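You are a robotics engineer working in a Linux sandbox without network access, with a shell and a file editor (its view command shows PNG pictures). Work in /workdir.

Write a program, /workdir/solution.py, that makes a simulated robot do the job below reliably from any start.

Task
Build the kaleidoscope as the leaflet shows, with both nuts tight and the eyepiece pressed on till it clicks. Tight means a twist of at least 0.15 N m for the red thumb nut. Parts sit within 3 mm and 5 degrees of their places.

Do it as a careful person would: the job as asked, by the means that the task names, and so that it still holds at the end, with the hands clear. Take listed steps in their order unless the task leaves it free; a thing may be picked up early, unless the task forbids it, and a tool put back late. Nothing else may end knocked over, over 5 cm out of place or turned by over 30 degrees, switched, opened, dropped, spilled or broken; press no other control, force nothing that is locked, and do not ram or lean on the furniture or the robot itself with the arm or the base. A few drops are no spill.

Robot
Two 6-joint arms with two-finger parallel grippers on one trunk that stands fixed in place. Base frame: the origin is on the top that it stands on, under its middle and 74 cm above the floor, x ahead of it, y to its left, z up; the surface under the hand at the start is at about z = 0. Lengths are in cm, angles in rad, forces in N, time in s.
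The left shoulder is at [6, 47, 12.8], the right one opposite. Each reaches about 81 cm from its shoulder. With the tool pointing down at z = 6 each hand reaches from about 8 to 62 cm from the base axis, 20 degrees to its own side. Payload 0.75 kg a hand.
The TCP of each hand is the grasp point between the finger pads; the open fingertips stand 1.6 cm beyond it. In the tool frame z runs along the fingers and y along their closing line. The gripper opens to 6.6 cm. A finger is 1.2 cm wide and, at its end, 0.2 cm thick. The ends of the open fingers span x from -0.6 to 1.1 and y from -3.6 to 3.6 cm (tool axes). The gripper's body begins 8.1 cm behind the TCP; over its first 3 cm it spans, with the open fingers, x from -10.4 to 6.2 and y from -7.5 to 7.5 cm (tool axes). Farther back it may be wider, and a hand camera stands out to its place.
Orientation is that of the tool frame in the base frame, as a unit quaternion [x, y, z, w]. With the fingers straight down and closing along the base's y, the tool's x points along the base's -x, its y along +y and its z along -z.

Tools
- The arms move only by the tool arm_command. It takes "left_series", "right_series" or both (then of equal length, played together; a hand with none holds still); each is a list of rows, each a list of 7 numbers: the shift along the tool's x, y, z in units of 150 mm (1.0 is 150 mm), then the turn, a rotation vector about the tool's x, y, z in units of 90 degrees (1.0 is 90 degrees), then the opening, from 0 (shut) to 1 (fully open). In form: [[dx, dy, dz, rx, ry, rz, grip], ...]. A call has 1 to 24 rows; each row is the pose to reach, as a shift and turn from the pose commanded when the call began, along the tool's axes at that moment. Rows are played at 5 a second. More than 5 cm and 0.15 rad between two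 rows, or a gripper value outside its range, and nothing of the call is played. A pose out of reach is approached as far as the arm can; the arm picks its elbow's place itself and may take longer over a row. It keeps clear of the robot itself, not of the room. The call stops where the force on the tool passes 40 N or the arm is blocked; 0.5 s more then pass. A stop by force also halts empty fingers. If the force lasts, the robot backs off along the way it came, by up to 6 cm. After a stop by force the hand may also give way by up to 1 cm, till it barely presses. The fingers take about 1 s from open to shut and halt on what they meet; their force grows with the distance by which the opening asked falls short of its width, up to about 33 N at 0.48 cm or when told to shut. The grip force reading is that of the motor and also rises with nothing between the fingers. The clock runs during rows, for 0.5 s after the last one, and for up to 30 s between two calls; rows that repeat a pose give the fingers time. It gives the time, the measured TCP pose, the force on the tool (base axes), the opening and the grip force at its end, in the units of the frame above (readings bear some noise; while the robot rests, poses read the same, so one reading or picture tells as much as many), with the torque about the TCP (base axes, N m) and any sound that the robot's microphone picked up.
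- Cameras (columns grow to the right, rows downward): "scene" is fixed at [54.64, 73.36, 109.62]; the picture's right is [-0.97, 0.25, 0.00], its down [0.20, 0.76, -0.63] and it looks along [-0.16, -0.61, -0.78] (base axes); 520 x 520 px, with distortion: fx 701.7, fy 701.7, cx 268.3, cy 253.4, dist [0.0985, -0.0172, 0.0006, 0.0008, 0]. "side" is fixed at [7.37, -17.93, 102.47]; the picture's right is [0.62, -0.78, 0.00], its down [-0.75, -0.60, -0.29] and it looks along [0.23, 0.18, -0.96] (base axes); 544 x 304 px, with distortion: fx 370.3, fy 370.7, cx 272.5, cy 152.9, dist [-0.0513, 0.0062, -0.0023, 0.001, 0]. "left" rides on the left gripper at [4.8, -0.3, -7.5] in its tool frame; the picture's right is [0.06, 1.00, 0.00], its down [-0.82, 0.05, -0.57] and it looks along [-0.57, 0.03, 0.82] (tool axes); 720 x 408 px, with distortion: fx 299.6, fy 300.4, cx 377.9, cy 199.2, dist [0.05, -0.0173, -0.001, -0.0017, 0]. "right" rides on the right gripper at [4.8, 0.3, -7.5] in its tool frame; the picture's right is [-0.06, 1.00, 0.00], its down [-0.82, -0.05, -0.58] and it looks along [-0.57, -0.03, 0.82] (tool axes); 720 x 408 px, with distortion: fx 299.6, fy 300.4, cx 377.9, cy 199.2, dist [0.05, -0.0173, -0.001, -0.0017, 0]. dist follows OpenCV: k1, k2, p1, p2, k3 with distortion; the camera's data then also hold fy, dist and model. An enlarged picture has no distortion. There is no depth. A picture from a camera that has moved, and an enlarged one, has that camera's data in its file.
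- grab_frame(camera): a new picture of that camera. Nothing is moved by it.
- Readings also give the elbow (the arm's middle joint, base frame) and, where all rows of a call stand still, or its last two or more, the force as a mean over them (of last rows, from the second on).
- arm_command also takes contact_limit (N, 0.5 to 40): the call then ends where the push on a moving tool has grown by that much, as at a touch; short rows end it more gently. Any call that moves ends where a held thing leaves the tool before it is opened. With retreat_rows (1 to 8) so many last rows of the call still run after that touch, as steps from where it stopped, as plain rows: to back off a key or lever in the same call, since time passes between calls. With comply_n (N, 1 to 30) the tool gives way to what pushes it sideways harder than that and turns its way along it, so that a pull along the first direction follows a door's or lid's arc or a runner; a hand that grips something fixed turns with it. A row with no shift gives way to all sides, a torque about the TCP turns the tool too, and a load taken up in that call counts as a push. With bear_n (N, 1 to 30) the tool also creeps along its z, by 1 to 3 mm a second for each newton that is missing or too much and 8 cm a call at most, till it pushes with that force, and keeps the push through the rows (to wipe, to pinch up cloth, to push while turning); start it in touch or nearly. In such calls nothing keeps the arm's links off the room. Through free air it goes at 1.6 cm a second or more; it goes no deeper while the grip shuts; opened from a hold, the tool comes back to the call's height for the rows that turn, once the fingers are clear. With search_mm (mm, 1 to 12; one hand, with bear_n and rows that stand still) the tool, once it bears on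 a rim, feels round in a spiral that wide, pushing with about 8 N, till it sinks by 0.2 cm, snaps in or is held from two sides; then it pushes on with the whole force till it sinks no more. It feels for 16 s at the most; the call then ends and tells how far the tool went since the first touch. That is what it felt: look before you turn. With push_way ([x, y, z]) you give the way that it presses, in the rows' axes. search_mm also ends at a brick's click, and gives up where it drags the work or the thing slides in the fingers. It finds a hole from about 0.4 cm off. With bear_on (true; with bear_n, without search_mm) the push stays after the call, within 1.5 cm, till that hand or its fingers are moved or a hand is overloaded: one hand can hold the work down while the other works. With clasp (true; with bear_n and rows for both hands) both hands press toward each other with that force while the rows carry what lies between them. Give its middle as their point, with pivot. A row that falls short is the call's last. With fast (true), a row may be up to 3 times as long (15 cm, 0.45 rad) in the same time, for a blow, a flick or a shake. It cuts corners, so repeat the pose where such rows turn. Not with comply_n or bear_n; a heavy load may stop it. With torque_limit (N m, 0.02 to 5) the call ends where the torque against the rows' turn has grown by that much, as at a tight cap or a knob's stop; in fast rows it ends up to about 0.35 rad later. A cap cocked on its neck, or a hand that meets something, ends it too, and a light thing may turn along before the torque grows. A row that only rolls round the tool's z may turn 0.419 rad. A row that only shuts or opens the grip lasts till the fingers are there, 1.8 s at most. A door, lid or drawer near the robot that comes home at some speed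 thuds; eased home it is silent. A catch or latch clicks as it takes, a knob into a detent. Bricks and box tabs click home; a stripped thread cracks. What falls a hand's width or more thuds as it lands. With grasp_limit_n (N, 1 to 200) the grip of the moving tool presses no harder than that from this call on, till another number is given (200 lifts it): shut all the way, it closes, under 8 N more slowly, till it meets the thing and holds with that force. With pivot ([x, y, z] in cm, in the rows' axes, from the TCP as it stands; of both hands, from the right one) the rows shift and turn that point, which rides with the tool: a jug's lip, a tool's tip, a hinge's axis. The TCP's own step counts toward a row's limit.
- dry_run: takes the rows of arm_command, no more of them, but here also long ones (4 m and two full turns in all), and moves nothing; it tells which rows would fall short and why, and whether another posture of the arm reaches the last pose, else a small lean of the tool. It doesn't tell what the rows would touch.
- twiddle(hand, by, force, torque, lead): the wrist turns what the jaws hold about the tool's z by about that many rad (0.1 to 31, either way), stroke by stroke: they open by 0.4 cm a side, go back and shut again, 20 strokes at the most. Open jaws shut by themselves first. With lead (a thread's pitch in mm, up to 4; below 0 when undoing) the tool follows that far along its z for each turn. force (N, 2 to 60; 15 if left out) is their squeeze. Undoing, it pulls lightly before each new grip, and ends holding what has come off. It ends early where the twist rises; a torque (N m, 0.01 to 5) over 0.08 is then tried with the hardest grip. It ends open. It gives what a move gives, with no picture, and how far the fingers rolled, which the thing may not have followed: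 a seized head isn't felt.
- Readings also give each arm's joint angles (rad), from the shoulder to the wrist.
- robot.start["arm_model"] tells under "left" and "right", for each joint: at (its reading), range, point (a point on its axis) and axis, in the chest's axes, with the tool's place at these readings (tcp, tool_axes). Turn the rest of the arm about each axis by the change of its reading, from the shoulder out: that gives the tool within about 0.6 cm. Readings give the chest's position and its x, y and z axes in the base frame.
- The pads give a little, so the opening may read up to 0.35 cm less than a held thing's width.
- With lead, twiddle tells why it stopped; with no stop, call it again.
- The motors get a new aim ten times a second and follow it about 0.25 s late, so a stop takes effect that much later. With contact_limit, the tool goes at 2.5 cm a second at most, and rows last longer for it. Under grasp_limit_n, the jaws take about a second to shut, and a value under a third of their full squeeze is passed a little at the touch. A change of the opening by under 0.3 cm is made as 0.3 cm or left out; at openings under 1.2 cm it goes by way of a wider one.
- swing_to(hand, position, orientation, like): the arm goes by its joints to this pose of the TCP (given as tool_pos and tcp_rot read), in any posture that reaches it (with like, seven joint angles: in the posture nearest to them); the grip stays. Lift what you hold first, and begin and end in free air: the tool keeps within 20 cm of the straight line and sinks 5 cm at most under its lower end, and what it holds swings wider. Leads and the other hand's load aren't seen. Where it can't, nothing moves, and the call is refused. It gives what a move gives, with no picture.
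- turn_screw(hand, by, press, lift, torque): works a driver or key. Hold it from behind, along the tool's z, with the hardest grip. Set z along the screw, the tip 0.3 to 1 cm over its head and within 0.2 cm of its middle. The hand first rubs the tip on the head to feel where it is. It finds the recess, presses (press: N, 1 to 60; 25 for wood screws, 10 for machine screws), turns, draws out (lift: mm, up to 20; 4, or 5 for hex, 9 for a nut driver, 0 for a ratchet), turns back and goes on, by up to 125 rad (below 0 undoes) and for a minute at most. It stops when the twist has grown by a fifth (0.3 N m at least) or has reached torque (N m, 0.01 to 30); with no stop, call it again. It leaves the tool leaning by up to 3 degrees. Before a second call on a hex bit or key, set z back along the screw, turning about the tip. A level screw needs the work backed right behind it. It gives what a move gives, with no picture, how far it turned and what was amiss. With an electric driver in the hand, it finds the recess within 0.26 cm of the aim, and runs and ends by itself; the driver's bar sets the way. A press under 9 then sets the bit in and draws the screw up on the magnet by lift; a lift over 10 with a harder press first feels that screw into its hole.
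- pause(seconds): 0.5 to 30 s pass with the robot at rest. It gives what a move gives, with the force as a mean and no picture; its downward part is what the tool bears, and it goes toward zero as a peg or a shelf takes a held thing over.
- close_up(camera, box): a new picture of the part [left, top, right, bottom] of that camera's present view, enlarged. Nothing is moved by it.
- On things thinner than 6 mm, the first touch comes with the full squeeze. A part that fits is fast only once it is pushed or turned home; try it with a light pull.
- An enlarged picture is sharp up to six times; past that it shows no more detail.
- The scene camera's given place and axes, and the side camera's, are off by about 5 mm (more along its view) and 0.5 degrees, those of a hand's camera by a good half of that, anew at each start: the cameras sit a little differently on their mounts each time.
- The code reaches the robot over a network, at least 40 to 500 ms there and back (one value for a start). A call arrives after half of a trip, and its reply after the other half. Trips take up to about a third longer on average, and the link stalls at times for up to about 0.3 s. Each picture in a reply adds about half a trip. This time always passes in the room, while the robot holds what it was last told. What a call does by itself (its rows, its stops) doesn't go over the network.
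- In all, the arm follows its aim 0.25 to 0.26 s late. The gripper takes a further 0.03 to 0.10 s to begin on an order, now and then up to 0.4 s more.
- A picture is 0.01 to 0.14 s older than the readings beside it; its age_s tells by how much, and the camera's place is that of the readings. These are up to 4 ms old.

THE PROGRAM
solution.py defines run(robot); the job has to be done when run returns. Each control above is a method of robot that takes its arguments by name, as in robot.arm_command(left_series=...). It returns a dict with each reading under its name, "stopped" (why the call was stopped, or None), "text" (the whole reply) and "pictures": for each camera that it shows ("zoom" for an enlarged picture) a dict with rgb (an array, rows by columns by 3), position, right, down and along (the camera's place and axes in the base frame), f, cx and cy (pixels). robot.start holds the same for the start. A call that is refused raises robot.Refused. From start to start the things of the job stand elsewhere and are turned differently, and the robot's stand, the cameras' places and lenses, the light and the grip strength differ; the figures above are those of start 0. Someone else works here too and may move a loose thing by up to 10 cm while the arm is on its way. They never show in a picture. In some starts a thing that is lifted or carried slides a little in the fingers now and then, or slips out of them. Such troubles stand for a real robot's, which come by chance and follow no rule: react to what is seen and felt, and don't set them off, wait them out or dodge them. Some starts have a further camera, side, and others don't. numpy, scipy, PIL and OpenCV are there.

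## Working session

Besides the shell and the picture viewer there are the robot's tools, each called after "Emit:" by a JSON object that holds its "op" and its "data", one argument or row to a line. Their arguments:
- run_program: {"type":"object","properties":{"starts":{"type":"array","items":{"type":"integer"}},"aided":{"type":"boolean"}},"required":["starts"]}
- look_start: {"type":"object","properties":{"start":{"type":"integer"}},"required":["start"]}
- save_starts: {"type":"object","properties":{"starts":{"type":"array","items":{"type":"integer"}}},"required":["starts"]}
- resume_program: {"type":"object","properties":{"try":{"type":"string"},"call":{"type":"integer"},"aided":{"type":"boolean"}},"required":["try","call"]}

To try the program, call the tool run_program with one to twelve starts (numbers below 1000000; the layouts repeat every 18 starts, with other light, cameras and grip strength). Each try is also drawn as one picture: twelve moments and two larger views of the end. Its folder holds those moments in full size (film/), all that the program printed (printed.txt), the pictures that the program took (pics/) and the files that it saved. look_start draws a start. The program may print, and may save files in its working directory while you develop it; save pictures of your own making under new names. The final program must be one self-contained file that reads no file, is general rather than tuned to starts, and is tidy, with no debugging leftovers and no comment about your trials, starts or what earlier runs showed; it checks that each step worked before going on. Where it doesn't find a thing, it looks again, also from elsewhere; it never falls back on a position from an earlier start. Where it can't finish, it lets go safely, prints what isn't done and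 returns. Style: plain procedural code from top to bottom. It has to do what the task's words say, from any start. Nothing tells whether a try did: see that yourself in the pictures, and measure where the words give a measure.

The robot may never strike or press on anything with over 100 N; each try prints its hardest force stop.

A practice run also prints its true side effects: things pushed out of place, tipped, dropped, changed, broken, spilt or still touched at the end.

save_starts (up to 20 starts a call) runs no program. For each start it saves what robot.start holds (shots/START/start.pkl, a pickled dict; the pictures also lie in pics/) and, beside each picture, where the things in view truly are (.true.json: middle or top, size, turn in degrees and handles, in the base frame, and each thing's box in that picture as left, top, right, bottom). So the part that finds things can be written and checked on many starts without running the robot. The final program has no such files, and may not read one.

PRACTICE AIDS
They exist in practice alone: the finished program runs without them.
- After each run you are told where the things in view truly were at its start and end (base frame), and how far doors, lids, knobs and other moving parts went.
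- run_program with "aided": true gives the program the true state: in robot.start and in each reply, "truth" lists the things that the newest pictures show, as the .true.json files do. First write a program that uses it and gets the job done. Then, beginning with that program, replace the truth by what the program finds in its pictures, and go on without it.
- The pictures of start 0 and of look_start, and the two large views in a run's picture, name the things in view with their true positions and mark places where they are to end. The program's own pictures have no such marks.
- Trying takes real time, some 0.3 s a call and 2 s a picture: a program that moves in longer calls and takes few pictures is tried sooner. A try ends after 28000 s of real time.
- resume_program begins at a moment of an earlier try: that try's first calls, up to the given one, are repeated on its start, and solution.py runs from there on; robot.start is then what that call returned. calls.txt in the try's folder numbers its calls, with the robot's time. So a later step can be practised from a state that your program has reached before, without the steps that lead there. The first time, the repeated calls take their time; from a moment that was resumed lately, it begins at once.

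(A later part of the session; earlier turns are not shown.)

```bash
cd /workdir && cat src/40_arm.py src/45_moves.py src/50_look.py
```

```text
# ---------------------------------------------------------------- the arms

SOFTNESS = np.array([0.1, 0.095, 0.118, 1.0, 1.3, 1.3]) * DEG
TRUNK = (bar_shape(4, 60), np.eye(4))


def turn_z(a):
    c, s = np.cos(a), np.sin(a)
    return np.array([[c, -s, 0], [s, c, 0], [0, 0, 1]])


def turn_y(a):
    c, s = np.cos(a), np.sin(a)
    return np.array([[c, 0, s], [0, 1, 0], [-s, 0, c]])


def joints_for(arm, T):
    """Waist, shoulder, elbow, forearm roll, wrist pitch and wrist roll for a tool pose, elbow up."""
    to_wrist = T[:3, 3] - T[:3, 2] * arm.lengths[2] - arm.shoulder
    upper, fore = arm.lengths[:2]
    bend = np.arccos(np.clip((to_wrist @ to_wrist - upper ** 2 - fore ** 2) / (2 * upper * fore), -1, 1))
    waist = heading_of(to_wrist)
    pitch = np.arctan2(size(to_wrist[:2]), to_wrist[2]) - np.arctan2(fore * np.sin(bend), upper + fore * np.cos(bend))
    W = (turn_z(waist) @ turn_y(pitch + bend)).T @ T[:3, :3]
    return np.array([waist, pitch, bend, np.arctan2(W[1, 2], W[0, 2]), np.arccos(np.clip(W[2, 2], -1, 1)), np.arctan2(W[2, 1], -W[2, 0])])


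def links_at(arm, q):
    """The elbow, the wrist, the six joint axes and the tool pose."""
    waist = turn_z(q[0])
    fore = waist @ turn_y(q[1] + q[2])
    rolled = fore @ turn_z(q[3])
    R = rolled @ turn_y(q[4]) @ turn_z(q[5])
    elbow = arm.shoulder + (waist @ turn_y(q[1]))[:, 2] * arm.lengths[0]
    wrist = elbow + fore[:, 2] * arm.lengths[1]
    axes = np.array([UP, waist[:, 1], waist[:, 1], fore[:, 2], rolled[:, 1], R[:, 2]])
    return elbow, wrist, axes, frame(R, wrist + R[:, 2] * arm.lengths[2])


def new_arm(start, hand):
    model = start["arm_model"][hand]
    chest = frame(np.array(start["chest axes"]).T, start["chest position"])
    points = apply(chest, np.array(model["point"])[[1, 3, 5]].tolist() + [model["tcp"]])
    arm = SimpleNamespace(hand=hand, shoulder=points[0], lengths=np.linalg.norm(np.diff(points, axis=0), axis=1))
    q = joints_for(arm, frame(chest[:3, :3] @ np.array(model["tool_axes"]).T, points[3]))
    moving = [0, 1, 3, 4, 5, 6]
    signs = np.sign((links_at(arm, q)[2] * (np.array(model["axis"])[moving] @ chest[:3, :3].T)).sum(1))
    arm.limits = np.sort(q[:, None] + signs[:, None] * (np.array(model["range"]) - np.array(model["at"])[:, None])[moving], axis=1)
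    arm.errors, arm.drift, arm.load, arm.load_pose = np.zeros(18), np.zeros(6), None, None
    arm.command, arm.command_known, arm.opening = read_pose(start, hand), False, FULL_GAP
    arm.read_mount = inv(arm.command) @ camera_pose(start["pictures"][hand])
    return arm


def strain(arm, q):
    """How awkward a posture is: infinite at the ends of the joints, at full stretch and with a straight wrist."""
    room = min((q - arm.limits[:, 0]).min(), (arm.limits[:, 1] - q).min())
    if room < 0.15 or q[2] < 0.33 or q[4] < 0.3 or abs(q[3]) > 2:
        return np.inf
    return 0.3 / q[2] + 0.3 / q[4] + 0.3 * abs(q[3]) + 0.1 * abs(q[5]) + 0.05 / room


def arm_bodies(arm, q, gap):
    """The hand, the forearm, the upper arm and the stand as (shape, pose) pairs."""
    elbow, wrist, _, T = links_at(arm, q + arm.errors[:6])
    bodies = [(hand_shape(round(gap, 1)), true_pose(arm, q))]
    ground = arm.shoulder * [1, 1, 0]
    for start, end, half_width in ((wrist, elbow, 3.5), (arm.shoulder, elbow, 3), (ground, arm.shoulder, 6.5), (ground, ground + UP, 9.5)):
        bodies.append((bar_shape(half_width, round(size(end - start))), frame(turn_between(UP, end - start), start)))
    return bodies


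def joint_slopes(arm, q):
    """How the tool turns and shifts, in its own axes, with each joint."""
    elbow, wrist, axes, T = links_at(arm, q)
    pivots = np.array([arm.shoulder, arm.shoulder, elbow, wrist, wrist, wrist])
    return np.vstack([T[:3, :3].T @ axes.T, T[:3, :3].T @ np.cross(axes, T[:3, 3] - pivots).T])


def joint_loads(arm, q):
    """The torque (N m) that the arm's own weight puts on each joint."""
    elbow, wrist, axes, T = links_at(arm, q)
    pivots = np.array([arm.shoulder, arm.shoulder, elbow, wrist, wrist, wrist])
    weights = 0.01 * np.array([[7.8, 7.2, 7.8]] * 2 + [[0, 7.2, 7.8]] + [[0, 0, 7.8]] * 3)
    middles = np.array([(arm.shoulder + 2 * elbow) / 3, elbow + 0.55 * (wrist - elbow), apply(T, [-1, 0, -11])])
    levers = weights @ middles - weights.sum(1)[:, None] * pivots
    return axes[:, 1] * levers[:, 0] - axes[:, 0] * levers[:, 1]


def sag_and_play(arm, q):
    """Where each joint rests against its command, and how far friction lets it stay to either side of that."""
    loads = joint_loads(arm, q)
    sag = np.array([0, 0.33, 0, 0, -0.1, 0]) * DEG + SOFTNESS * [0, 1, 1, 1, 1, 0] * loads
    slack = np.array([0.14, 0, 0, 0.12, 0.16, 0.13]) + np.array([0, 0.105, 0.085, 0, 0, 0]) * np.abs(loads)
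    return sag, slack * DEG


def joint_errors(arm, q):
    return arm.errors[:6] + np.array([0, 0.01, 0.18, -0.4, -0.3, 0]) * DEG * joint_loads(arm, q)


def true_pose(arm, q):
    """Where the tool truly is at these joint readings. The errors are those of joints, tool and shoulder."""
    T = shifted(links_at(arm, q + joint_errors(arm, q))[3], -arm.shoulder)
    return shifted(small_pose(arm.errors[12:]) @ T @ small_pose(arm.errors[6:12]), arm.shoulder)


def readings_for(arm, T):
    T = inv(small_pose(arm.errors[12:])) @ shifted(T, -arm.shoulder) @ inv(small_pose(arm.errors[6:12]))
    q = joints_for(arm, shifted(T, arm.shoulder))
    return q - joint_errors(arm, q)



# ---------------------------------------------------------------- moving

def other(hand):
    return HANDS[1 - HANDS.index(hand)]


def read_pose(reply, hand):
    return frame(Rotation.from_quat(reply[hand + "_tcp_rot"]).as_matrix(), reply[hand + "_tool_pos"])


def set_reading(job, hand, T):
    arm = job.arms[hand]
    arm.joints = joints_for(arm, T)
    job.poses[hand] = true_pose(arm, arm.joints)
    if arm.load:
        job.poses[arm.load] = job.poses[hand] @ arm.load_pose


def take_readings(job, reply):
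    for hand, arm in job.arms.items():
        set_reading(job, hand, read_pose(reply, hand))
        arm.gap, arm.joint_readings = reply[hand + "_finger_gap"], reply[hand + "_joint angles"]
    return reply


def play(job, hand, steps, **options):
    """Plays steps (turn and shift) from the commanded pose, and keeps track of the pose that is commanded afterwards."""
    arm = job.arms[hand]
    rows = [[*(step[3:] / 15).tolist(), *(step[:3] / (np.pi / 2)).tolist(), arm.opening / FULL_GAP] for step in steps]
    reply = take_readings(job, job.robot.arm_command(**{hand + "_series": rows}, **options))
    arm.command = arm.command @ small_pose(steps[-1])
    if reply["stopped"] or "bear_n" in options:
        measured = "is now the measured one" in reply["text"]
        arm.command = links_at(arm, arm.joints - (0 if measured else sag_and_play(arm, arm.joints)[0]))[3]
        arm.command_known, arm.drift = False, np.zeros(6)
    return reply


def follow(job, hand, path, push=(0, 0, 0)):
    """Takes the joints along a path of readings. Each command leads its joint by the sag, the play and the push (N)."""
    arm = job.arms[hand]
    commands, before = [arm.command], arm.joints
    for q in path:
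        sag, slack = sag_and_play(arm, q)
        yielding = SOFTNESS * (joint_slopes(arm, q)[3:].T @ (links_at(arm, q)[3][:3, :3].T @ push)) / 100
        lead = slack * np.clip((q + yielding - before) / (0.12 * DEG), -1, 1) + yielding - sag - arm.drift
        for aim in ([before, q] if len(commands) == 1 and len(path) > 1 else [q]):
            goal, last = links_at(arm, aim + lead)[3], commands[-1]
            step = pose_error(inv(last) @ goal)
            count = int(max(size(step[3:]) / 4.8, size(step[:3]) / 0.145)) + 1
            commands += [blend(last, goal, (k + 1) / count) for k in range(count)]
        before = q
    commands.append(commands[-1])
    for first in range(1, len(commands), 20):
        reply = play(job, hand, [pose_error(inv(arm.command) @ T) for T in commands[first:first + 20]])
        if reply["stopped"]:
            break
    return reply


def straight(arm, A, B, stride):
    step = pose_error(inv(A) @ B)
    count = int(max(size(step[3:]) / stride, size(step[:3]) / (0.04 * stride))) + 1
    return [readings_for(arm, blend(A, B, (k + 1) / count)) for k in range(count)]


def joint_line(a, b):
    count = int(np.abs((b - a) * [13, 13, 13, 8, 8, 8]).max()) + 1
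    return [a + (b - a) * (k + 1) / count for k in range(count)]


def glide(job, hand, goal, stride=1.5, **options):
    return follow(job, hand, straight(job.arms[hand], job.poses[hand], goal, stride), **options)


def settle(job, hand, goal, within=0.08, point=(0, 0, 0)):
    """Corrects the tool, in free air, till this point of it is where the goal pose wants it."""
    arm = job.arms[hand]
    for _ in range(5):
        miss = apply(job.poses[hand], point) - apply(goal, point)
        if size(miss * [1, 1, 0.5]) < within and size(turn_of(goal[:3, :3].T @ job.poses[hand][:3, :3])) < DEG:
            break
        before = arm.joints
        if size(miss) > 0.9 or glide(job, hand, goal)["stopped"]:
            return False
        sag, slack = sag_and_play(arm, arm.joints)
        rest = joints_for(arm, arm.command) + sag + arm.drift
        arm.drift = np.clip(arm.drift + 0.35 * (arm.joints - np.clip(before, rest - slack, rest + slack)), -1.5 * DEG, 1.5 * DEG)
    return size(apply(job.poses[hand], point) - apply(goal, point)) < 0.3


def set_opening(job, hand, opening):
    job.arms[hand].opening = float(np.clip(opening, 0, FULL_GAP))
    return play(job, hand, [np.zeros(6)])


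def roll(job, hand, angle, stride=0.41, **options):
    """Turns the last joint alone."""
    count = min(int(abs(angle) / stride) + 1, 24)
    return play(job, hand, [np.array([0, 0, angle * (k + 1) / count, 0, 0, 0]) for k in range(count)], **options)


def regain_command(job, hand):
    """After a stop the commanded pose is only guessed; a swing to the present pose makes it known again."""
    arm = job.arms[hand]
    if not arm.command_known:
        command = links_at(arm, arm.joints - sag_and_play(arm, arm.joints)[0])[3]
        try:
            take_readings(job, job.robot.swing_to(hand=hand, position=command[:3, 3].tolist(), like=arm.joint_readings,
                                                  orientation=Rotation.from_matrix(command[:3, :3]).as_quat().tolist()))
            arm.command, arm.command_known, arm.drift = command, True, np.zeros(6)
        except job.robot.Refused:
            pass

# ---------------------------------------------------------------- pictures

def camera_pose(picture):
    u, _, vt = np.linalg.svd(np.stack([picture["right"], picture["down"], picture["along"]], 1))
    return frame(u @ vt, picture["position"])


def view_of(job, camera, picture):
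    if camera in HANDS:
        set_reading(job, camera, camera_pose(picture) @ inv(job.arms[camera].read_mount))
    blockers = [body for arm in job.arms.values() for body in arm_bodies(arm, arm.joints, arm.gap)] + [TRUNK]
    return make_view(picture, camera, job.mounts[camera], blockers)


def full_view(job, camera):
    return view_of(job, camera, job.robot.grab_frame(camera=camera)["pictures"][camera])


def raw_pixels(job, camera, points):
    """Where points lie in a camera's own, distorted picture."""
    lens = job.robot.start["pictures"][camera]
    in_camera = apply(inv(job.poses[camera] @ job.mounts[camera]), points)
    rays = np.clip(in_camera[:, :2] / np.maximum(in_camera[:, 2:], 0.1), -1.3, 1.3)
    k1, k2 = lens.get("dist", (0, 0))[:2]
    square = (rays ** 2).sum(1, keepdims=True)
    return rays * (1 + k1 * square + k2 * square ** 2) * lens["f"] + [lens["cx"], lens["cy"]]


def close_view(job, camera, points, margin=1.0):
    """An enlarged picture that holds these points, with a margin (cm) round them."""
    limit = np.array(job.robot.start["pictures"][camera]["rgb"].shape[1::-1])
    pixels = np.clip(raw_pixels(job, camera, (np.asarray(points)[:, None] + box_corners([-margin] * 3, [margin] * 3)).reshape(-1, 3)), 0, limit)
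    half = limit * np.clip((np.ptp(pixels, axis=0) / limit).max(), 1 / 6, 1) / 2
    middle = np.clip((pixels.min(0) + pixels.max(0)) / 2, half, limit - half)
    box = np.concatenate([middle - half, middle + half]).round().astype(int).tolist()
    return view_of(job, camera, job.robot.close_up(camera=camera, box=box)["pictures"]["zoom"])


def looking_pose(job, hand, target, heading, elevation, distance, roll=0.0):
    """The tool pose from which the hand's camera has the target in the middle of its picture."""
    along = turn_z(heading) @ [np.cos(elevation), 0, -np.sin(elevation)]
    right = turn_z(heading) @ [0, 1, 0]
    R = np.stack([right, np.cross(along, right), along], 1) @ turn_z(roll)
    return frame(R, target - along * distance) @ inv(job.mounts[hand])


# ---------------------------------------------------------------- calibration

POSE_NOISE = np.diag([0.12 * DEG] * 3 + [0.04] * 3) ** 2


def fit_mount(job, hand):
    """Finds where the hand's camera truly sits, from the edges of its own fingers."""
    view = full_view(job, hand)
    view.holder, view.mount, view.blockers = "camera", np.eye(4), []
    poses, shapes = {"camera": job.mounts[hand], hand: np.eye(4)}, {hand: hand_shape(job.arms[hand].gap)}
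    ties = [tie("camera", hand, job.mounts[hand], 0.35, [0.2, 0.2, 0.4])]
    poses["camera"] = shifted(poses["camera"], -best_shift(view, hand, poses, shapes, 0.8)[0])
    fit = adjust(poses, shapes, [(view, hand)], ties)
    if match(fit, hand)[0] > 0.5:
        job.mounts[hand] = fit.poses["camera"]
    return match(fit, hand)[0]


def calibration_slopes(job, hand, q):
    """How a sighting of the foot changes with both arms' errors and with the foot's pose."""
    arm, slopes, first = job.arms[hand], np.zeros((6, 42)), 18 * HANDS.index(hand)
    back = inv(true_pose(arm, q))
    by_joints = adjoint(inv(small_pose(arm.errors[6:12]))) @ joint_slopes(arm, q + joint_errors(arm, q))
    slopes[:, first:first + 18] = np.hstack([by_joints, np.eye(6), adjoint(back @ frame(None, arm.shoulder))])
    slopes[:, 36:] = -adjoint(back @ job.poses["foot"])
    return slopes


def calibrate(job, records, expected):
    """Fits the arms' errors and the foot's pose to sightings of it; gives the normal matrix and the misfits."""
    of_arm = np.concatenate([np.array([1.2, 0.5, 1.2, 3, 2, 3]) * DEG, [0.25 * DEG] * 3, [0.08] * 3, [0.3 * DEG] * 3, [0.3, 0.3, 0.2]])
    prior = np.concatenate([of_arm, of_arm, [0.01 * DEG, 0.01 * DEG, 3 * DEG, 1.5, 1.5, 0.01]]) ** -2.0
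    misfits = np.zeros(len(records))
    for _ in range(5):
        foot = job.poses["foot"]
        normal = np.diag(prior)
        right = -prior * np.concatenate([job.arms[hand].errors for hand in HANDS] + [pose_error(inv(expected) @ foot)])
        for k, (hand, q, hand_in_foot, weight) in enumerate(records):
            slopes = calibration_slopes(job, hand, q)
            error = pose_error(inv(true_pose(job.arms[hand], q)) @ foot @ hand_in_foot)
            misfits[k] = np.sqrt(error @ weight @ error)
            normal += slopes.T @ weight @ slopes
            right += slopes.T @ weight @ error
        step = np.linalg.solve(normal, right)
        job.arms["left"].errors += step[:18]
        job.arms["right"].errors += step[18:36]
        job.poses["foot"] = foot @ small_pose(step[36:])
    for hand, arm in job.arms.items():
        job.poses[hand] = true_pose(arm, arm.joints)
    return normal, misfits


def foot_record(job, hand, radius):
    """Measures where the hand is against the foot, which may be radius off its expected place; None if it isn't seen."""
    view = close_view(job, hand, points_of(job, "foot")[::20], 0.75 * radius)
    camera, fits = job.poses[hand] @ view.mount, []
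    for angle in (0, -2, 2):
        foot = camera @ frame(turn_z(angle * radius * DEG)) @ inv(camera) @ job.poses["foot"]
        poses = {**job.poses, "foot": shifted(foot, best_shift(view, "foot", {**job.poses, "foot": foot}, job.shapes, radius)[0])}
        ties = [tie("foot", "base", poses["foot"], 3, 2)]
        fits.append(adjust(adjust(poses, job.shapes, [(view, "foot")], ties, 0.7).poses, job.shapes, [(view, "foot")], ties, 0.15))
    fit = max(fits, key=lambda f: match(f, "foot")[0])
    if match(fit, "foot")[0] < CLEAR:
        return None
    hand_in_foot = inv(fit.poses["foot"]) @ job.poses[hand]
    carry = adjoint(inv(hand_in_foot))
    return hand, job.arms[hand].joints, hand_in_foot, np.linalg.inv(2 * carry @ fit.covariance @ carry.T + POSE_NOISE)
```

```bash
cd /workdir && cat src/55_find.py src/62_survey.py
```

```text
# ---------------------------------------------------------------- finding things

def grid(middle, half, pitch):
    """Rows and columns of points in a level plane."""
    x, y = np.broadcast_to(half, 2)
    return np.mgrid[-x:x:pitch, -y:y:pitch, 0:1][..., 0].transpose(1, 2, 0) + middle


def covered(view, bodies, stuffs=None):
    """The pixels of a still view that these bodies cover, or only their solids of the given stuffs."""
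    mask = np.zeros((view.height, view.width), np.uint8)
    for shape, T in bodies:
        to_camera = inv(view.mount) @ T
        for solid in shape.solids:
            corners = apply(to_camera, solid.corners)
            front, back = corners[corners[:, 2] > 1][:, None], corners[corners[:, 2] <= 1]
            if len(front) and (stuffs is None or solid.stuff in stuffs) and (solid.planes @ inv(to_camera)[:, 3]).max() > 0:
                cuts = front + (back - front) * (1 - front[..., 2:]) / (back[:, 2:] - front[..., 2:])
                outline = project(view, np.vstack([front[:, 0], cuts.reshape(-1, 3)]))
                cv2.fillConvexPoly(mask, cv2.convexHull(outline.round().astype(np.int32)), 1)
    return mask


def sampled(view, image, points):
    """The values of an image at points in space (rows by columns of them); zero outside the picture."""
    back = inv(view.mount).astype(np.float32)
    in_camera = points.astype(np.float32) @ back[:3, :3].T + back[:3, 3]
    return cv2.remap(image, project(view, in_camera).astype(np.float32), None, cv2.INTER_LINEAR)


def balance(job, view, whole):
    """Scales a still view's colours so that the felt, the least warm large surface before the robot, is grey."""
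    spots, free = grid(MIDDLE + UP, 30, 1.5), view.free
    if "board" in job.poses:
        spots = apply(job.poses["board"], grid([-10, 0, BOARD_TOP], [14, 29], 1.0))
        free = free * (1 - covered(view, [(job.shapes["leaflet"], job.poses["leaflet"])]))
    colours = sampled(view, view.image, spots)[sampled(view, free, spots) > 0.99]
    colours = colours[(colours.min(1) > 60) & (colours[:, 0] > 0.87 * colours[:, 2])]
    if whole and len(colours) > 100:
        order = np.argsort(colours[:, 0] / colours[:, 2])
        job.greys[view.camera] = np.median(colours[order[len(order) // 10:len(order) // 3]], axis=0)
    view.image *= FELT_LEVEL / job.greys.get(view.camera, FELT_LEVEL)


def stuff_maps(job, views, sought, stuff):
    """For each view: the likeness to a stuff and the weight of each pixel. Known things that look alike don't count."""
    known = [(job.shapes[n], job.poses[n]) for n in job.poses if n in job.shapes and n not in sought]
    maps = []
    for view in views:
        taken = covered(view, known, (stuff, PAPER, ORANGE))
        weight = view.free * (1 - cv2.dilate(taken, np.ones((5, 5))))
        maps.append(np.dstack([likeness(view.image, stuff) * weight, weight]))
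    return maps


def evidence(views, maps, points):
    """The mean likeness of points in space, over the views that show them."""
    sums = sum(sampled(view, values, points) for view, values in zip(views, maps))
    return sums[..., 0] / (sums[..., 1] + 1.5)


def shell_points(shape, stuff, rng):
    """Points in bands inside and outside the solids of this stuff, with weights that make a contrast of the two."""
    solids = [solid for solid in shape.solids if solid.stuff == stuff]
    corners = np.vstack([solid.corners for solid in solids])
    extent = np.ptp(corners, axis=0)
    band, flat = max(0.1 * extent[0], 0.7), extent[2] < 0.25 * extent[0]
    margin = band * np.array([1, 1, not flat])
    points = rng.uniform(corners.min(0) - margin, corners.max(0) + margin, (6000, 3))
    sides = [solid.planes[np.abs(solid.planes[:, 2]) < (0.99 if flat else 2)] for solid in solids]
    depth = np.min([(points @ planes[:, :3].T + planes[:, 3]).max(1) for planes in sides], axis=0)
    inner, outer = points[(depth < 0) & (depth > -band)][:150], points[(depth > 0) & (depth < band)][:150]
    return np.vstack([inner, outer]), np.concatenate([np.full(len(inner), 1 / len(inner)), np.full(len(outer), -1 / len(outer))])


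def resting_turns(name):
    if name in ("board", "foot", "arm"):
        return [turn_z(heading * DEG) for heading in (range(-45, 46, 5) if name == "board" else range(0, 360, 10))]
    lying = [turn_z(heading * DEG) @ turn_y(np.pi / 2) for heading in range(0, 360, 45 if name in SMALL else 15)]
    return [np.eye(3)] if "wheel" in name else [np.eye(3), turn_y(np.pi)] + lying


def rough_poses(job, views, maps, name, shell, cells, pitch, lifts):
    """Tries a body in each of its resting turns on each cell of a grid, and gives the best of these poses."""
    shape, (points, weights) = job.shapes[name], shell
    ground = ground_at(job, cells) if name in PARTS else np.full(cells.shape[:2], BOARD_TOP * (name == "foot"))
    reach = int(np.linalg.norm(points, axis=1).max() / pitch) + 2
    layers, found = {}, []
    for R, lift in product(resting_turns(name), lifts):
        height = lift - (shape.cloud @ R[2]).min() * (name in PARTS)
        score = np.zeros(cells.shape[:2], np.float32)
        for (i, j, k), weight in zip(np.round((points @ R.T + UP * height) / pitch).astype(int), weights):
            if k not in layers:
                layers[k] = np.pad(evidence(views, maps, cells + (ground + k * pitch)[..., None] * UP), reach, mode="edge")
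            score += weight * layers[k][reach + i:reach + i + score.shape[0], reach + j:reach + j + score.shape[1]]
        peaks = np.argwhere((score == cv2.dilate(score, np.ones((7, 7)))) & (score > 0.03))
        found += [(score[i, j], frame(R, cells[i, j] + UP * (ground[i, j] + height))) for i, j in peaks]
    return sorted(found, key=lambda item: -item[0])


def middle_of(job, name, T):
    return apply(T, UP * job.shapes[name].cloud[:, 2].max() / 2)


def fit_loose(job, views, name, T):
    """Fits a loose part's edges to still views, each of which may be a little off. Gives the pose, the match and the length seen."""
    views = [SimpleNamespace(**{**vars(view), "holder": k}) for k, view in enumerate(views)]
    about = frame(T[:3, :3].T, middle_of(job, name, np.eye(4)))
    ties = [tie(name, "base", T, [12, 12, 20], [0.6, 0.6, 0.3], about)] + [tie(view.holder, "base", np.eye(4), 0.01, 0.08) for view in views]
    poses = {**job.poses, name: T, **{view.holder: np.eye(4) for view in views}}
    fit = adjust(poses, job.shapes, [(view, name) for view in views], ties, 0.35)
    return (fit.poses[name], *match(fit, name))


def best_views(views, point, count):
    """The views that show a point largest."""
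    scales = [view.f / size(point - view.mount[:3, 3]) * sampled(view, view.free, point[None, None])[0, 0] for view in views]
    return [views[k] for k in np.argsort(scales)[::-1][:count] if scales[k] > 0]


def find_fixture(job, views, name):
    """Finds the foot, with all that is seated on it, or the board with its leaflet. Tells whether it is clearly seen."""
    if name == "board":
        shape, stuff, slack, riders = slab_shape(), FELT, 2.5, {"leaflet": np.eye(4)}
    else:
        shape, stuff, slack = job.shapes[name], WALNUT, 0.8
        riders = {n: inv(job.poses[name]) @ job.poses[n] for n in job.seats}
    maps = stuff_maps(job, views, [name, *riders], stuff)
    rough = rough_poses(job, views, maps, name, shell_points(shape, stuff, job.rng), grid(MIDDLE, 70, 1.0), 1.0, [0])
    best, found = CLEAR, None
    for T in [T for _, T in rough[:16]] + [job.poses[n] for n in job.poses if n == name]:
        poses = {**job.poses, name: T, **{n: T @ relative for n, relative in riders.items()}}
        ties = [tie(name, "base", T, [0.1, 0.1, 6], [3, 3, 0.1])] + [tie(n, name, relative, 0.3, 0.1) for n, relative in riders.items()]
        fit = adjust(poses, job.shapes, [(view, n) for view in best_views(views, T[:3, 3], 5) for n in (name, *riders)], ties, slack)
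        score = np.mean([match(fit, n)[0] for n in (name, *riders) if n in ("board", "leaflet", "foot")])
        if score > best:
            best, found = score, levelled(fit.poses[name], T[2, 3])
    if found is not None:
        job.poses.update({name: found, **{n: found @ relative for n, relative in riders.items()}})
    return found is not None


def likely_places(job, views, name, cells, lifts):
    """The poses in which a part suits the colours and edges of these views best, one for each place, the best first."""
    stuff = PARTS[name].stuff
    rough = rough_poses(job, views, stuff_maps(job, views, [name], stuff), name, shell_points(job.shapes[name], stuff, job.rng),
                        cells, 0.5, lifts)
    if name == "prism":
        rough.insert(0, (0.4, job.poses["board"] @ frame(None, [*HOLDERS[0][2], BOARD_TOP])))
    places = []
    while rough and len(places) < 8:
        point = middle_of(job, name, rough[0][1])
        near = [size(middle_of(job, name, T) - point) < 2.5 for _, T in rough]
        here, rough = [r for r, n in zip(rough, near) if n], [r for r, n in zip(rough, near) if not n]
        showing = best_views(views, point, 6)
        fit = max((fit_loose(job, showing, name, T) for _, T in here[:3]), key=lambda f: f[1])
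        places.append((here[0][0] * (fit[1] - 0.35) * min(len(showing), 5), fit[0]))
    return [T for merit, T in sorted(places, key=lambda place: -place[0]) if merit > 0]


def best_pose(job, views, name, T):
    """Tries a part in all the turns that it can have about this pose. Gives the best pose and its match."""
    if name in SMALL:
        turns = resting_turns(name) + [turn_z(k * np.pi / 2) @ turn_y(0.45) for k in range(4)]
    elif "wheel" in name:
        turns = [T[:3, :3], np.eye(3)] + [turn_z(k * np.pi / 2) @ turn_y(0.15) for k in range(4)]
    else:
        flip = turn_z(np.pi) if name == "arm" else turn_y(np.pi)
        turns = [T[:3, :3] @ R @ turn_z(k * 30 * DEG) for R in (np.eye(3), flip) for k in range(4 if name == "prism" else 1)]
    starts = [frame(R, middle_of(job, name, T) - middle_of(job, name, frame(R))) for R in turns]
    for count in (3, 1):
        fits = sorted((fit_loose(job, views, name, start) for start in starts), key=lambda fit: (0.4 - fit[1]) * fit[2])
        starts = [fit[0] for fit in fits[:count]]
    return fits[0][0], fits[0][1] * min(fits[0][2] / 20, 1)


# ---------------------------------------------------------------- looking round

MIDDLE = np.array([30.0, -5.0, 0.0])


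def clear_the_view(job, attempt):
    """Takes the hands up and aside, differently at each attempt, and measures where their cameras sit."""
    for hand, arm in job.arms.items():
        regain_command(job, hand)
        side, arm.opening = np.sign(arm.shoulder[1]), FULL_GAP
        goal = frame(tool_turn(-side * (1 - 0.15 * attempt)), [27 - 4 * attempt, (40 - 8 * attempt) * side, 27 + 3 * attempt])
        follow(job, hand, joint_line(arm.joints, readings_for(arm, goal)))
        fit_mount(job, hand)


def viewpoints(job, hand, targets, margin):
    """Free postures from which the hand's camera looks at one of the targets."""
    arm, tree, rng, found = job.arms[hand], obstacles(job, hand), job.rng, []
    for _ in range(2500):
        T = looking_pose(job, hand, rng.choice(targets), rng.uniform(-np.pi, np.pi), rng.uniform(20, 80) * DEG,
                         rng.uniform(24, 34), rng.normal(0, 0.25))
        q = joints_for(arm, T)
        if T[2, 3] > 18 and abs(q[5]) < 2.6 and strain(arm, q) < 1.6 and room_at(job, hand, tree, q, margin) >= margin:
            found.append(q)
            if len(found) == 70:
                break
    return found


def calibrate_arms(job):
    """Each hand looks at the foot from the postures that tell most about its joints' errors. Tells whether the sightings agree."""
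    records, expected = [], job.poses["foot"]
    for hand, arm in job.arms.items():
        choice = viewpoints(job, hand, [apply(job.poses["foot"], UP * 4)], 5)
        for _ in range(min(11, len(choice))):
            normal, misfits = calibrate(job, records, expected)
            while max(misfits, default=0) > 4.5:
                records.pop(misfits.argmax())
                normal, misfits = calibrate(job, records, expected)
            count = sum(record[0] == hand for record in records)
            if count >= 5:
                break
            spread = np.linalg.inv(normal)
            gains = [np.linalg.slogdet(POSE_NOISE + slopes @ spread @ slopes.T)[1] - 0.5 * np.abs(q - arm.joints).max()
                     for q in choice for slopes in [calibration_slopes(job, hand, q)]]
            if travel(job, hand, true_pose(arm, choice.pop(int(np.argmax(gains)))), 4):
                records += filter(None, [foot_record(job, hand, 4.0 if count < 2 else 1.5)])
        stand_by(job, hand)
    misfits = calibrate(job, records, expected)[1]
    return all(sum(record[0] == hand for record in records) >= 4 for hand in HANDS) and misfits.max() < 6


def still_view(job, camera, points=None):
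    """A picture, whole or of these points, that is placed in the base frame and stays of use after the hand has moved on."""
    view = full_view(job, camera) if points is None else close_view(job, camera, points, 0.0)
    view.holder, view.mount = "base", job.poses[camera] @ view.mount
    view.free = 1 - cv2.dilate(covered(view, view.blockers), np.ones((9, 9))).astype(np.float32)
    balance(job, view, points is None)
    return view


def sighting_gain(job, hand, q, cells):
    """What a picture from this posture would tell about the place of a thing in each cell."""
    arm = job.arms[hand]
    camera = true_pose(arm, q) @ job.mounts[hand]
    x, y, z = apply(inv(camera), cells).T
    bodies = arm_bodies(arm, q, FULL_GAP)[:1] + [(job.shapes[name], job.poses[name]) for name in job.poses if name in job.shapes]
    seen = (np.abs(x) < z) & (np.abs(y) < 0.58 * z) & ~hidden(cells, camera[:3, 3], bodies)
    rays = unit(cells - camera[:3, 3])
    return (np.eye(3) - rays[:, :, None] * rays[:, None]) * (seen * (30 / np.maximum(z, 20)) ** 2)[:, None, None]


def look_round(job, cells, count, closely=None):
    """Pictures from every camera, and from the count postures of the free hands that show most of the cells.

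    They are whole pictures, or enlarged ones of the points given as closely.
    """
    hands, options = [hand for hand in HANDS if not job.arms[hand].load], []
    for hand in hands:
        stand_by(job, hand)
        options += [(hand, q, sighting_gain(job, hand, q, cells)) for q in viewpoints(job, hand, cells, 3)]
    views = [still_view(job, camera, closely) for camera in job.mounts if closely is None or in_view(job, camera, closely.mean(0))]
    known, chosen = 0.15 * np.eye(3) + sum(sighting_gain(job, hand, job.arms[hand].joints, cells) for hand in HANDS), []
    for _ in range(min(count, len(options))):
        chosen.append(options.pop(int(np.argmax([np.linalg.slogdet(known + gain)[1].sum() for _, _, gain in options]))))
        known = known + chosen[-1][2]
    for hand in hands:
        arm, postures = job.arms[hand], [q for h, q, _ in chosen if h == hand]
        while postures:
            postures.sort(key=lambda q: -len(joint_line(arm.joints, q)))
            if travel(job, hand, true_pose(arm, postures.pop()), 2.5):
                views.append(still_view(job, hand, closely))
        stand_by(job, hand)
    return views


def cells_round(job, around, radius):
    """Points over the table, within radius of a point, that a hand can reach."""
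    cells = np.array(list(product(np.arange(2, 68, 4.0), np.arange(-66, 56, 4.0), [2.0])))
    reach = np.array([np.linalg.norm((cells - arm.shoulder)[:, :2], axis=1) for arm in job.arms.values()]).min(0)
    cells = cells[(reach > 12) & (reach < 70)]
    distances = np.linalg.norm((cells - around)[:, :2], axis=1)
    return cells[distances < radius + distances.min()]


def find_station(job):
    """Finds the board and the foot, in the first of the cameras that shows both clearly."""
    for attempt in range(3):
        clear_the_view(job, attempt)
        for camera in sorted(job.mounts, key=lambda c: c in HANDS):
            views = [still_view(job, camera)]
            if find_fixture(job, views, "foot") and find_fixture(job, views, "board"):
                return True
            for name in ("foot", "board", "leaflet"):
                job.poses.pop(name, None)
    return False


def aim_camera(job, view):
    """Corrects a fixed camera's pose, and that of its still view, by the foot, the board and the leaflet."""
    loose = SimpleNamespace(**{**vars(view), "holder": view.camera, "mount": np.eye(4)})
    poses, given = dict(job.poses), job.poses[view.camera]
    poses[view.camera] = shifted(given, -best_shift(loose, "foot", poses, job.shapes, 4)[0])
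    sightings = [(loose, name) for name in ("foot", "board", "leaflet")]
    fit = adjust(poses, job.shapes, sightings, [tie(view.camera, "base", given, 0.6, [0.6, 0.6, 1])], 0.5)
    if match(fit, "foot")[0] > SEEN:
        view.mount = job.poses[view.camera] = fit.poses[view.camera]


def survey(job):
    """Finds the board and the foot, measures the arms against them, and gives pictures of the whole table."""
    for _ in range(3):
        if find_station(job) and calibrate_arms(job):
            views = look_round(job, cells_round(job, MIDDLE, 70), 8)
            if find_fixture(job, [view for view in views if view.camera in HANDS], "board"):
                for view in views:
                    if view.camera not in HANDS:
                        aim_camera(job, view)
                return views
    return None
```

```bash
cd /workdir && cat src/60_plan.py src/70_work.py src/80_run.py
```

```text
# ---------------------------------------------------------------- keeping clear of things

LIFT = 3.5
BACK = frame(None, [0, 0, -4.0])


def points_of(job, name):
    return apply(job.poses[name], job.shapes[name].cloud)


def ground_at(job, points, margin=0.0):
    on_board = (np.abs(apply(inv(job.poses["board"]), points)[..., :2]) < np.array([25, 30]) + margin).all(-1)
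    return np.maximum(np.where(on_board, BOARD_TOP, 0.0), job.lowest)


def obstacles(job, hand, name=None, pose=None):
    """Points on all that this hand has to keep clear of, with the part called name at the given pose."""
    poses = {**job.poses, name: pose}
    arm, neighbour = job.arms[hand], job.arms[other(hand)]
    bodies = [(job.shapes[n], poses[n]) for n in poses if n in job.shapes and (n != arm.load or n == name)]
    bodies += arm_bodies(neighbour, neighbour.joints, neighbour.gap) + arm_bodies(arm, arm.joints, arm.gap)[3:] + [TRUNK]
    return cKDTree(np.vstack([apply(T, shape.cloud) for shape, T in bodies]))


def clearances(job, tree, shape, T, enough):
    """How far each solid of a body is from the obstacles and the ground, up to enough."""
    rooms, back = [], inv(T)
    for solid in shape.solids:
        middle, room = apply(T, solid.middle), enough
        if middle[2] - solid.radius - enough < max(BOARD_TOP, job.lowest):
            corners = apply(T, solid.corners)
            room = min(room, (corners[:, 2] - ground_at(job, corners, 0.4)).min())
        near = tree.query_ball_point(middle, solid.radius + enough, return_sorted=False)
        if near:
            room = min(room, (apply(back, tree.data[near]) @ solid.planes[:, :3].T + solid.planes[:, 3]).max(1).min())
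        rooms.append(room)
    return np.array(rooms)


def room_at(job, hand, tree, q, enough):
    arm = job.arms[hand]
    T = true_pose(arm, q)
    room = clearances(job, tree, hand_shape(round(max(arm.gap, arm.opening), 1)), T, enough).min()
    return min(room, clearances(job, tree, job.shapes[arm.load], T @ arm.load_pose, enough).min()) if arm.load else room


def raised(arm, T, height):
    q = readings_for(arm, shifted(T, UP * height))
    return q + max(0.25 - q[2], 0) * np.array([0, -0.5, 1, 0, -0.5, 0])


def travel(job, hand, goal, margin=1.6):
    """Goes to a pose by the lowest free way. Tells whether it got there with all that it held."""
    arm = job.arms[hand]
    regain_command(job, hand)
    tree, first, last = obstacles(job, hand), arm.joints, readings_for(arm, goal)
    rises = sorted(product((0, 3, 7, 12, 18), (0, 3, 7, 12, 18), (0, 0.25, 0.6)), key=lambda r: r[0] + 0.8 * r[1] + 30 * r[2])
    for wanted, (rise, descent, arch) in product((margin, margin / 2.5), rises):
        a, b = raised(arm, job.poses[hand], rise), raised(arm, goal, descent)
        if rise * (np.abs(a - first).max() > 1.2) or descent * (np.abs(b - last).max() > 1.2):
            continue
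        top = (a + b) / 2 - [0, arch, 0, 0, 0, 0]
        across = joint_line(a, top) + joint_line(top, b) if arch else joint_line(a, b)
        up = joint_line(first, a) + [a] if rise else []
        down = [b] + joint_line(b, last) if descent else []
        legs = ((across[::-1] + [a], wanted), (up, room_at(job, hand, tree, first, wanted) - 0.3),
                (down, room_at(job, hand, tree, last, wanted) - 0.3))
        if all(room_at(job, hand, tree, q, wanted) >= needed for leg, needed in legs for q in leg):
            return not follow(job, hand, up + across + down)["stopped"]
    return False


# ---------------------------------------------------------------- choosing grips

def grips(name, awkward):
    """How a part can be held: the tool's pose in its frame, the width gripped, the spare openings and the least room allowed.

    The awkward grips, by the very top or from end to end, are for a part that lies in a tight place.
    """
    spec, result = PARTS[name], []
    leans = range(-45, 46, 15) if "wheel" in name or name == "arm" else range(-150, 151, 15)
    for side, lean in product((0, 180) if name == "arm" else (0,), leans):
        R = tool_turn(side * DEG, lean * DEG)
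        T = frame(R, UP * spec.holds[abs(lean) > 90] - R @ PAD)
        result.append(SimpleNamespace(pose=T, width=spec.width, spares=(1.7, 0.8), least=0.15, cost=abs(lean) / 60))
        if awkward and lean % 90 == 0:
            back = 0.6 if "nut" in name and lean == 0 else 0.25
            result.append(SimpleNamespace(pose=T @ frame(None, -UP * back), width=spec.width, spares=(0.8, 0.35), least=-0.2, cost=4))
    if awkward and name in SMALL and name != "eyepiece":
        for sign in (-1, 1):
            R = np.array([[0, 0, 1], [sign, 0, 0], [0, sign, 0]])
            result.append(SimpleNamespace(pose=frame(R, UP * 0.9 - R @ PAD), width=1.85, spares=(1.7, 0.8), least=0.15, cost=2))
    return result


def crowding(job, tree, grip, opening, stations):
    """The cost of what is near the hand at these poses; the fingers may come nearer than the rest of it."""
    shape = hand_shape(opening)
    fingers = np.isin(np.arange(len(shape.solids)), (0, 2))
    rooms = np.full(len(fingers), 1.5)
    for T in stations:
        rooms = np.minimum(rooms, clearances(job, tree, shape, T, 1.5))
        if (rooms < np.where(fingers, grip.least, 0.25)).any():
            return np.inf
    return np.where(fingers, 0.25 * np.maximum(1 / (rooms + 0.15 - grip.least) - 1.6, 0), 1 / rooms.clip(0.2) - 1 / 1.5).sum()


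def ways_to_hold(job, name, pose, rise, choice):
    """For each hand and grip that can hold a part at this pose: the best spin about the part's axis, opening and cost."""
    ways = {}
    for hand, arm in job.arms.items():
        tree = obstacles(job, hand, name, pose)
        for k, grip in enumerate(choice):
            options = []
            for spin in [0.0] if name == "arm" else np.arange(24) * 15 * DEG:
                T = pose @ frame(turn_z(spin)) @ grip.pose
                if T[2, 2] < 0.05 and abs(T[2, 1]) < 0.6 and apply(T, [[6.2, 0, -7], [-9.4, 0, -10]])[:, 2].min() > 0.5:
                    stations = [T, T @ BACK, shifted(T, UP * rise)]
                    postures = [joints_for(arm, S) for S in stations]
                    if np.ptp(postures, axis=0).max() < 1:
                        cost = max(strain(arm, q) for q in postures) + 2 * abs(T[2, 1])
                        stations += [shifted(T, UP * rise * share) for share in (0.25, 0.6)]
                        options += [(cost + 0.7 * n, spin, spare, stations) for n, spare in enumerate(grip.spares)]
            best = np.inf
            for cost, spin, spare, stations in sorted(options, key=lambda option: option[0]):
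                if cost < best - 0.2:
                    opening = min(round(grip.width + spare, 1), FULL_GAP)
                    cost += crowding(job, tree, grip, opening, stations)
                    if cost < best:
                        best, ways[hand, k] = cost, SimpleNamespace(cost=cost, spin=spin, opening=opening, grip=grip)
    return ways


def best_move(picks, stops):
    """The cheapest way to take a part in one grip from where it is to one of the stops."""
    moves = [SimpleNamespace(cost=pick.cost + pick.grip.cost + stop.ways[key].cost + stop.to_go, hand=key[0], place=stop.place,
                             grip=frame(turn_z(pick.spin)) @ pick.grip.pose, spin=stop.ways[key].spin - pick.spin,
                             width=pick.grip.width, opening=pick.opening, release=stop.ways[key].opening)
             for stop in stops for key, pick in picks.items() if key in stop.ways]
    return min(moves, key=lambda move: move.cost, default=None)


def free_spots(job, name, count):
    """Level places for a part, clear of all else and handy for both arms."""
    grid = np.array(list(product(np.arange(10, 50, 2.0), np.arange(-30, 31, 2.0), [0.0])))
    radius = np.linalg.norm(job.shapes[name].cloud[:, :2], axis=1).max()
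    radius = max(radius, job.shapes[name].cloud[:, 2].max() / 2) + 1.5
    grid[:, 2] = ground_at(job, grid, radius)
    grid = grid[grid[:, 2] == ground_at(job, grid, -radius)]
    things = np.vstack([points_of(job, n) for n in job.poses if n in job.shapes and n != name] + [TRUNK[0].cloud])
    room = cKDTree(things[things[:, 2] < 14, :2]).query(grid[:, :2])[0] - radius
    farthest = np.max([np.linalg.norm((grid - arm.shoulder)[:, :2], axis=1) for arm in job.arms.values()], axis=0)
    merit = np.where(room > 0, np.minimum(room, 6) - 0.4 * np.maximum(farthest - 54, 0), -np.inf)
    spots = []
    while len(spots) < count and merit.max() > -np.inf:
        spots.append(grid[merit.argmax()])
        merit[np.linalg.norm(grid - spots[-1], axis=1) < 10] = -np.inf
    return spots


def lying_poses(job, name, spot):
    cloud = job.shapes[name].cloud
    middle = spot + UP * np.linalg.norm(cloud[:, :2], axis=1).max()
    return [frame(turn_z(heading) @ turn_y(np.pi / 2), middle) @ frame(None, -UP * cloud[:, 2].max() / 2)
            for heading in np.arange(8) * np.pi / 4]


def seat_of(job, name):
    return job.poses[PARTS[name].host] @ PARTS[name].seat


def plan_move(job, name, awkward=False):
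    """The next move of a part: to its seat if one grip does that, else to a place from where it can be taken further."""
    spec, choice = PARTS[name], grips(name, awkward)
    picks = ways_to_hold(job, name, job.poses[name], LIFT, choice)
    puts = ways_to_hold(job, name, shifted(seat_of(job, name), UP * spec.short), spec.entry + 1.5, choice)
    stops = [SimpleNamespace(place=None, ways=puts, to_go=0.0)]
    move = best_move(picks, stops)
    if picks and puts and (not move or move.cost > 6):
        spots = free_spots(job, name, 5)
        rounds = [[frame(turn_z(k * np.pi / 2), spot) for spot in spots for k in range(4 if name == "arm" else 1)]]
        if "wheel" not in name and name != "arm":
            rounds += [lying_poses(job, name, spot) for spot in spots[:3]]
        for places in rounds:
            for place in places:
                ways = ways_to_hold(job, name, place, LIFT, choice)
                onward = best_move(ways, stops)
                if onward:
                    stops.append(SimpleNamespace(place=place, ways=ways, to_go=onward.cost + 1))
            move = best_move(picks, stops)
            if move and move.cost < 10:
                break
    return move if move or awkward else plan_move(job, name, True)


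# ---------------------------------------------------------------- close looks

def carry_mounted(job):
    for name, seat in job.seats.items():
        job.poses[name] = job.poses[PARTS[name].host] @ seat


def tie_for(job, hand, name):
    """What is known of a body's pose: it is held, seated, the foot, or lies where it was last seen."""
    arm, T = job.arms[hand], job.poses[name]
    if name == arm.load:
        return tie(name, hand, arm.load_pose, [2, 6, 3], [0.3, 0.12, 0.3], inv(arm.load_pose) @ frame(None, PAD))
    if name == "foot":
        return tie(name, "base", levelled(T, BOARD_TOP), [0.25, 0.25, 2], [0.5, 0.5, 0.12])
    if name in job.seats:
        play = (2.5, [0.15, 0.15, 0.4]) if name == job.doubted else PARTS[name].play
        return tie(name, PARTS[name].host, job.seats[name], *play)
    middle = frame(T[:3, :3].T, UP * job.shapes[name].cloud[:, 2].max() / 2)
    return tie(name, "base", T, [1, 1, 8], [0.8, 0.8, 0.12], middle)


def in_view(job, camera, point):
    x, y, z = apply(inv(job.poses[camera] @ job.mounts[camera]), point)
    return abs(x) < z and abs(y) < 0.6 * z


def sight(job, hand, names):
    """Fits these bodies to new pictures from both hands, as seen from this hand. Gives how well each of them matches."""
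    arm, watcher = job.arms[hand], other(hand)
    for name in list(names):
        while name in job.seats and PARTS[name].host not in names:
            name = PARTS[name].host
            names = [name] + names
    points = np.vstack([points_of(job, name)[::9] for name in names])
    cameras = [hand] + [watcher] * bool("foot" in names and in_view(job, watcher, points.mean(0)))
    views = [close_view(job, camera, points) for camera in cameras]
    ties = [tie_for(job, hand, name) for name in names] + [tie(watcher, "base", job.poses[watcher], 0.2, 0.1)]
    poses = dict(job.poses)
    if names[0] != arm.load:
        shift = best_shift(views[-1], names[0], poses, job.shapes, 1.5)[0]
        along = (poses[cameras[-1]] @ views[-1].mount)[:3, 3] - poses[names[0]][:3, 3]
        shift -= along * shift[2] / max(along[2], 0.4 * size(along))
        for name in [names[0]] + list(job.seats) * (names[0] == "foot"):
            poses[name] = shifted(poses[name], shift)
    fit = adjust(poses, job.shapes, [(view, name) for view in views for name in names], ties, 0.3)
    matches = {name: match(fit, name)[0] for name in names}
    for name in names:
        if matches[name] > SEEN and name == arm.load:
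            arm.load_pose = inv(job.poses[hand]) @ fit.poses[name]
        elif matches[name] > SEEN and name in job.seats:
            job.seats[name] = inv(fit.poses[PARTS[name].host]) @ fit.poses[name]
        if matches[name] > SEEN:
            job.poses[name] = fit.poses[name]
    carry_mounted(job)
    return matches


def stand_by(job, hand):
    """Takes a hand aside, to where its camera watches the foot."""
    heading = -80 * DEG if hand == "left" else 80 * DEG
    goal = looking_pose(job, hand, job.poses["foot"][:3, 3] + UP * 7, heading, 33 * DEG, 44)
    if size(goal[:3, 3] - job.poses[hand][:3, 3]) > 4 and not job.arms[hand].load:
        job.arms[hand].opening = FULL_GAP
        travel(job, hand, goal)


def lose(job, name):
    job.last_seen[name] = job.poses.pop(name)[:3, 3]
    job.seats.pop(name, None)
    for arm in job.arms.values():
        if arm.load == name:
            arm.load = None


# ---------------------------------------------------------------- handling parts

def grips_it(job, hand):
    arm = job.arms[hand]
    return abs(arm.gap - arm.load_width + 0.12) < 0.4


def let_go(job, hand, opening):
    arm = job.arms[hand]
    arm.load, arm.opening = None, opening
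    follow(job, hand, [arm.joints])
    glide(job, hand, job.poses[hand] @ BACK)


def pick_up(job, name, move):
    """Takes a part and lifts it. If it isn't where it was seen, it is noted as moved or lost."""
    hand, arm = move.hand, job.arms[move.hand]
    arm.opening, arm.load_width, planned = move.opening, move.width, job.poses[name] @ move.grip
    if not travel(job, hand, planned @ BACK):
        return False
    if sight(job, hand, [name])[name] <= SEEN:
        lose(job, name)
        return False
    goal = job.poses[name] @ move.grip
    if size(goal[:3, 3] - planned[:3, 3]) > 0.8:
        return False
    if not glide(job, hand, goal)["stopped"] and settle(job, hand, goal, 0.12):
        set_opening(job, hand, 0)
    if grips_it(job, hand):
        arm.load, arm.load_pose = name, inv(job.poses[hand]) @ job.poses[name]
        glide(job, hand, shifted(job.poses[hand], UP * LIFT), 1.0)
        if grips_it(job, hand):
            return True
    else:
        let_go(job, hand, move.opening)
    lose(job, name)
    return False


def put_down(job, hand, name, place, opening):
    """Sets the held part down at a place on the table or the board."""
    arm = job.arms[hand]
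    if travel(job, hand, shifted(place @ inv(arm.load_pose), UP * 2.5)) and grips_it(job, hand):
        sight(job, hand, [name])
        glide(job, hand, shifted(place @ inv(arm.load_pose), UP * 0.3))
        glide(job, hand, shifted(place @ inv(arm.load_pose), UP * -0.15), 0.8)
        job.poses[name] = shifted(job.poses[name], UP * (place[2, 3] - job.poses[name][2, 3]))
        let_go(job, hand, opening)


def height_over_seat(job, name):
    return (inv(seat_of(job, name)) @ job.poses[name])[2, 3]


def lower_in(job, hand, name, goal):
    """Lowers the held part in short steps; where it catches on a rim, the hand feels for the way in."""
    spec, arm = PARTS[name], job.arms[hand]
    for height in list(np.arange(spec.entry - 0.6, spec.short + 0.1, -1.4)) + [spec.short - 0.2]:
        stopped = glide(job, hand, goal(height), 0.8)["stopped"]
        if not grips_it(job, hand):
            return False
        if stopped or height_over_seat(job, name) > height + 0.42:
            play(job, hand, [np.zeros(6)], bear_n=8, search_mm=4, push_way=(arm.command[:3, :3].T @ -UP).tolist())
            break
    return grips_it(job, hand) and height_over_seat(job, name) < spec.short + 0.3


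def insert(job, hand, name, spin):
    """Brings the held part over its seat and lowers it in."""
    spec, arm = PARTS[name], job.arms[hand]

    def goal(height):
        return seat_of(job, name) @ frame(turn_z(spin), UP * height) @ inv(arm.load_pose)

    for _ in range(4):
        planned = goal(spec.entry + 1.7)
        if strain(arm, joints_for(arm, planned)) == np.inf or not travel(job, hand, planned) or not grips_it(job, hand):
            return False
        matches = sight(job, hand, [spec.host, name])
        if matches["foot"] <= SEEN and not find_foot_again(job):
            return False
        if min(matches.values()) <= SEEN or size(goal(spec.entry + 1.7)[:3, 3] - planned[:3, 3]) > 1.2:
            continue
        glide(job, hand, goal(spec.entry + 0.35))
        settle(job, hand, goal(spec.entry + 0.35), point=arm.load_pose[:3, 3])
        if lower_in(job, hand, name, goal):
            return True
        if not grips_it(job, hand):
            return False
        glide(job, hand, shifted(job.poses[hand], UP * (spec.entry + 1.7 - height_over_seat(job, name))), 0.8)
    return False


def is_seated(job, hand, name, height):
    """Looks whether a part stands straight in its seat, about this height over it."""
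    job.doubted = name
    matches = sight(job, hand, [name])
    job.doubted = None
    off = inv(PARTS[name].seat) @ job.seats[name]
    return matches[name] > SEEN and size(off[:2, 3]) < 0.25 and abs(off[2, 3] - height) < 0.25 and lean_of(off) < 4 * DEG


def screw_down(job, name):
    """Turns a nut that stands on its thread, stroke by stroke, till the twist shows that it is tight."""
    def goal(hand, height=0.0):
        arm, nut = job.arms[hand], apply(seat_of(job, name), UP * (height_over_seat(job, name) + height + 0.35 + TIP))
        q = readings_for(arm, frame(tool_turn(0), nut) @ small_pose(arm.errors[6:12]))
        return true_pose(arm, np.append(q[:5], -2.8))

    hand = min(HANDS, key=lambda h: size(job.poses[name][:3, 3] - job.arms[h].shoulder))
    arm = job.arms[hand]
    stand_by(job, other(hand))
    arm.opening, arm.load_width = 3.6, PARTS[name].width
    if not travel(job, hand, goal(hand, 3)):
        return False
    for stroke in range(14):
        if min(sight(job, hand, [name]).values()) <= SEEN:
            break
        glide(job, hand, goal(hand))
        settle(job, hand, goal(hand))
        set_opening(job, hand, 0)
        if not grips_it(job, hand):
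            break
        if height_over_seat(job, name) > 0.5:
            follow(job, hand, [arm.joints], push=-UP * 4)
        reply = roll(job, hand, 2.8 - arm.joints[5], torque_limit=0.25)
        if reply["stopped"]:
            let_go(job, hand, 3.4)
            return is_seated(job, hand, name, 0.0)
        set_opening(job, hand, 3.3)
        roll(job, hand, -2.8 - arm.joints[5])
    let_go(job, hand, 3.4)
    return False


# ---------------------------------------------------------------- the job

def new_job(robot):
    start = robot.start
    job = SimpleNamespace(robot=robot, arms={hand: new_arm(start, hand) for hand in HANDS}, shapes=all_shapes(),
                          poses={"base": np.eye(4)}, mounts={}, seats={}, last_seen={}, doubted=None,
                          greys={}, clicked=False, lowest=13.0, rng=np.random.default_rng(0))
    for camera, picture in start["pictures"].items():
        job.mounts[camera] = job.arms[camera].read_mount if camera in HANDS else np.eye(4)
        job.poses[camera] = camera_pose(picture)
    take_readings(job, start)
    return job


def mount_part(job, name):
    """Takes a part from wherever it is to its seat. Tells whether it is seen there."""
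    spec = PARTS[name]
    for _ in range(12):
        if name not in job.poses and not search_for(job, name):
            return False
        move = plan_move(job, name)
        if move is None:
            lose(job, name)
            continue
        hand = move.hand
        stand_by(job, other(hand))
        if not pick_up(job, name, move):
            continue
        if move.place is not None:
            put_down(job, hand, name, move.place @ frame(turn_z(move.spin)), move.release)
        elif insert(job, hand, name, move.spin):
            height = height_over_seat(job, name)
            job.seats[name] = spec.seat @ frame(turn_z(move.spin), UP * min(height, spec.short))
            let_go(job, hand, move.release)
            carry_mounted(job)
            if is_seated(job, hand, name, spec.short if "nut" in name else 0.0):
                return True
            lose(job, name)
        if job.arms[hand].load:
            set_aside(job, hand, name)
    return False
```

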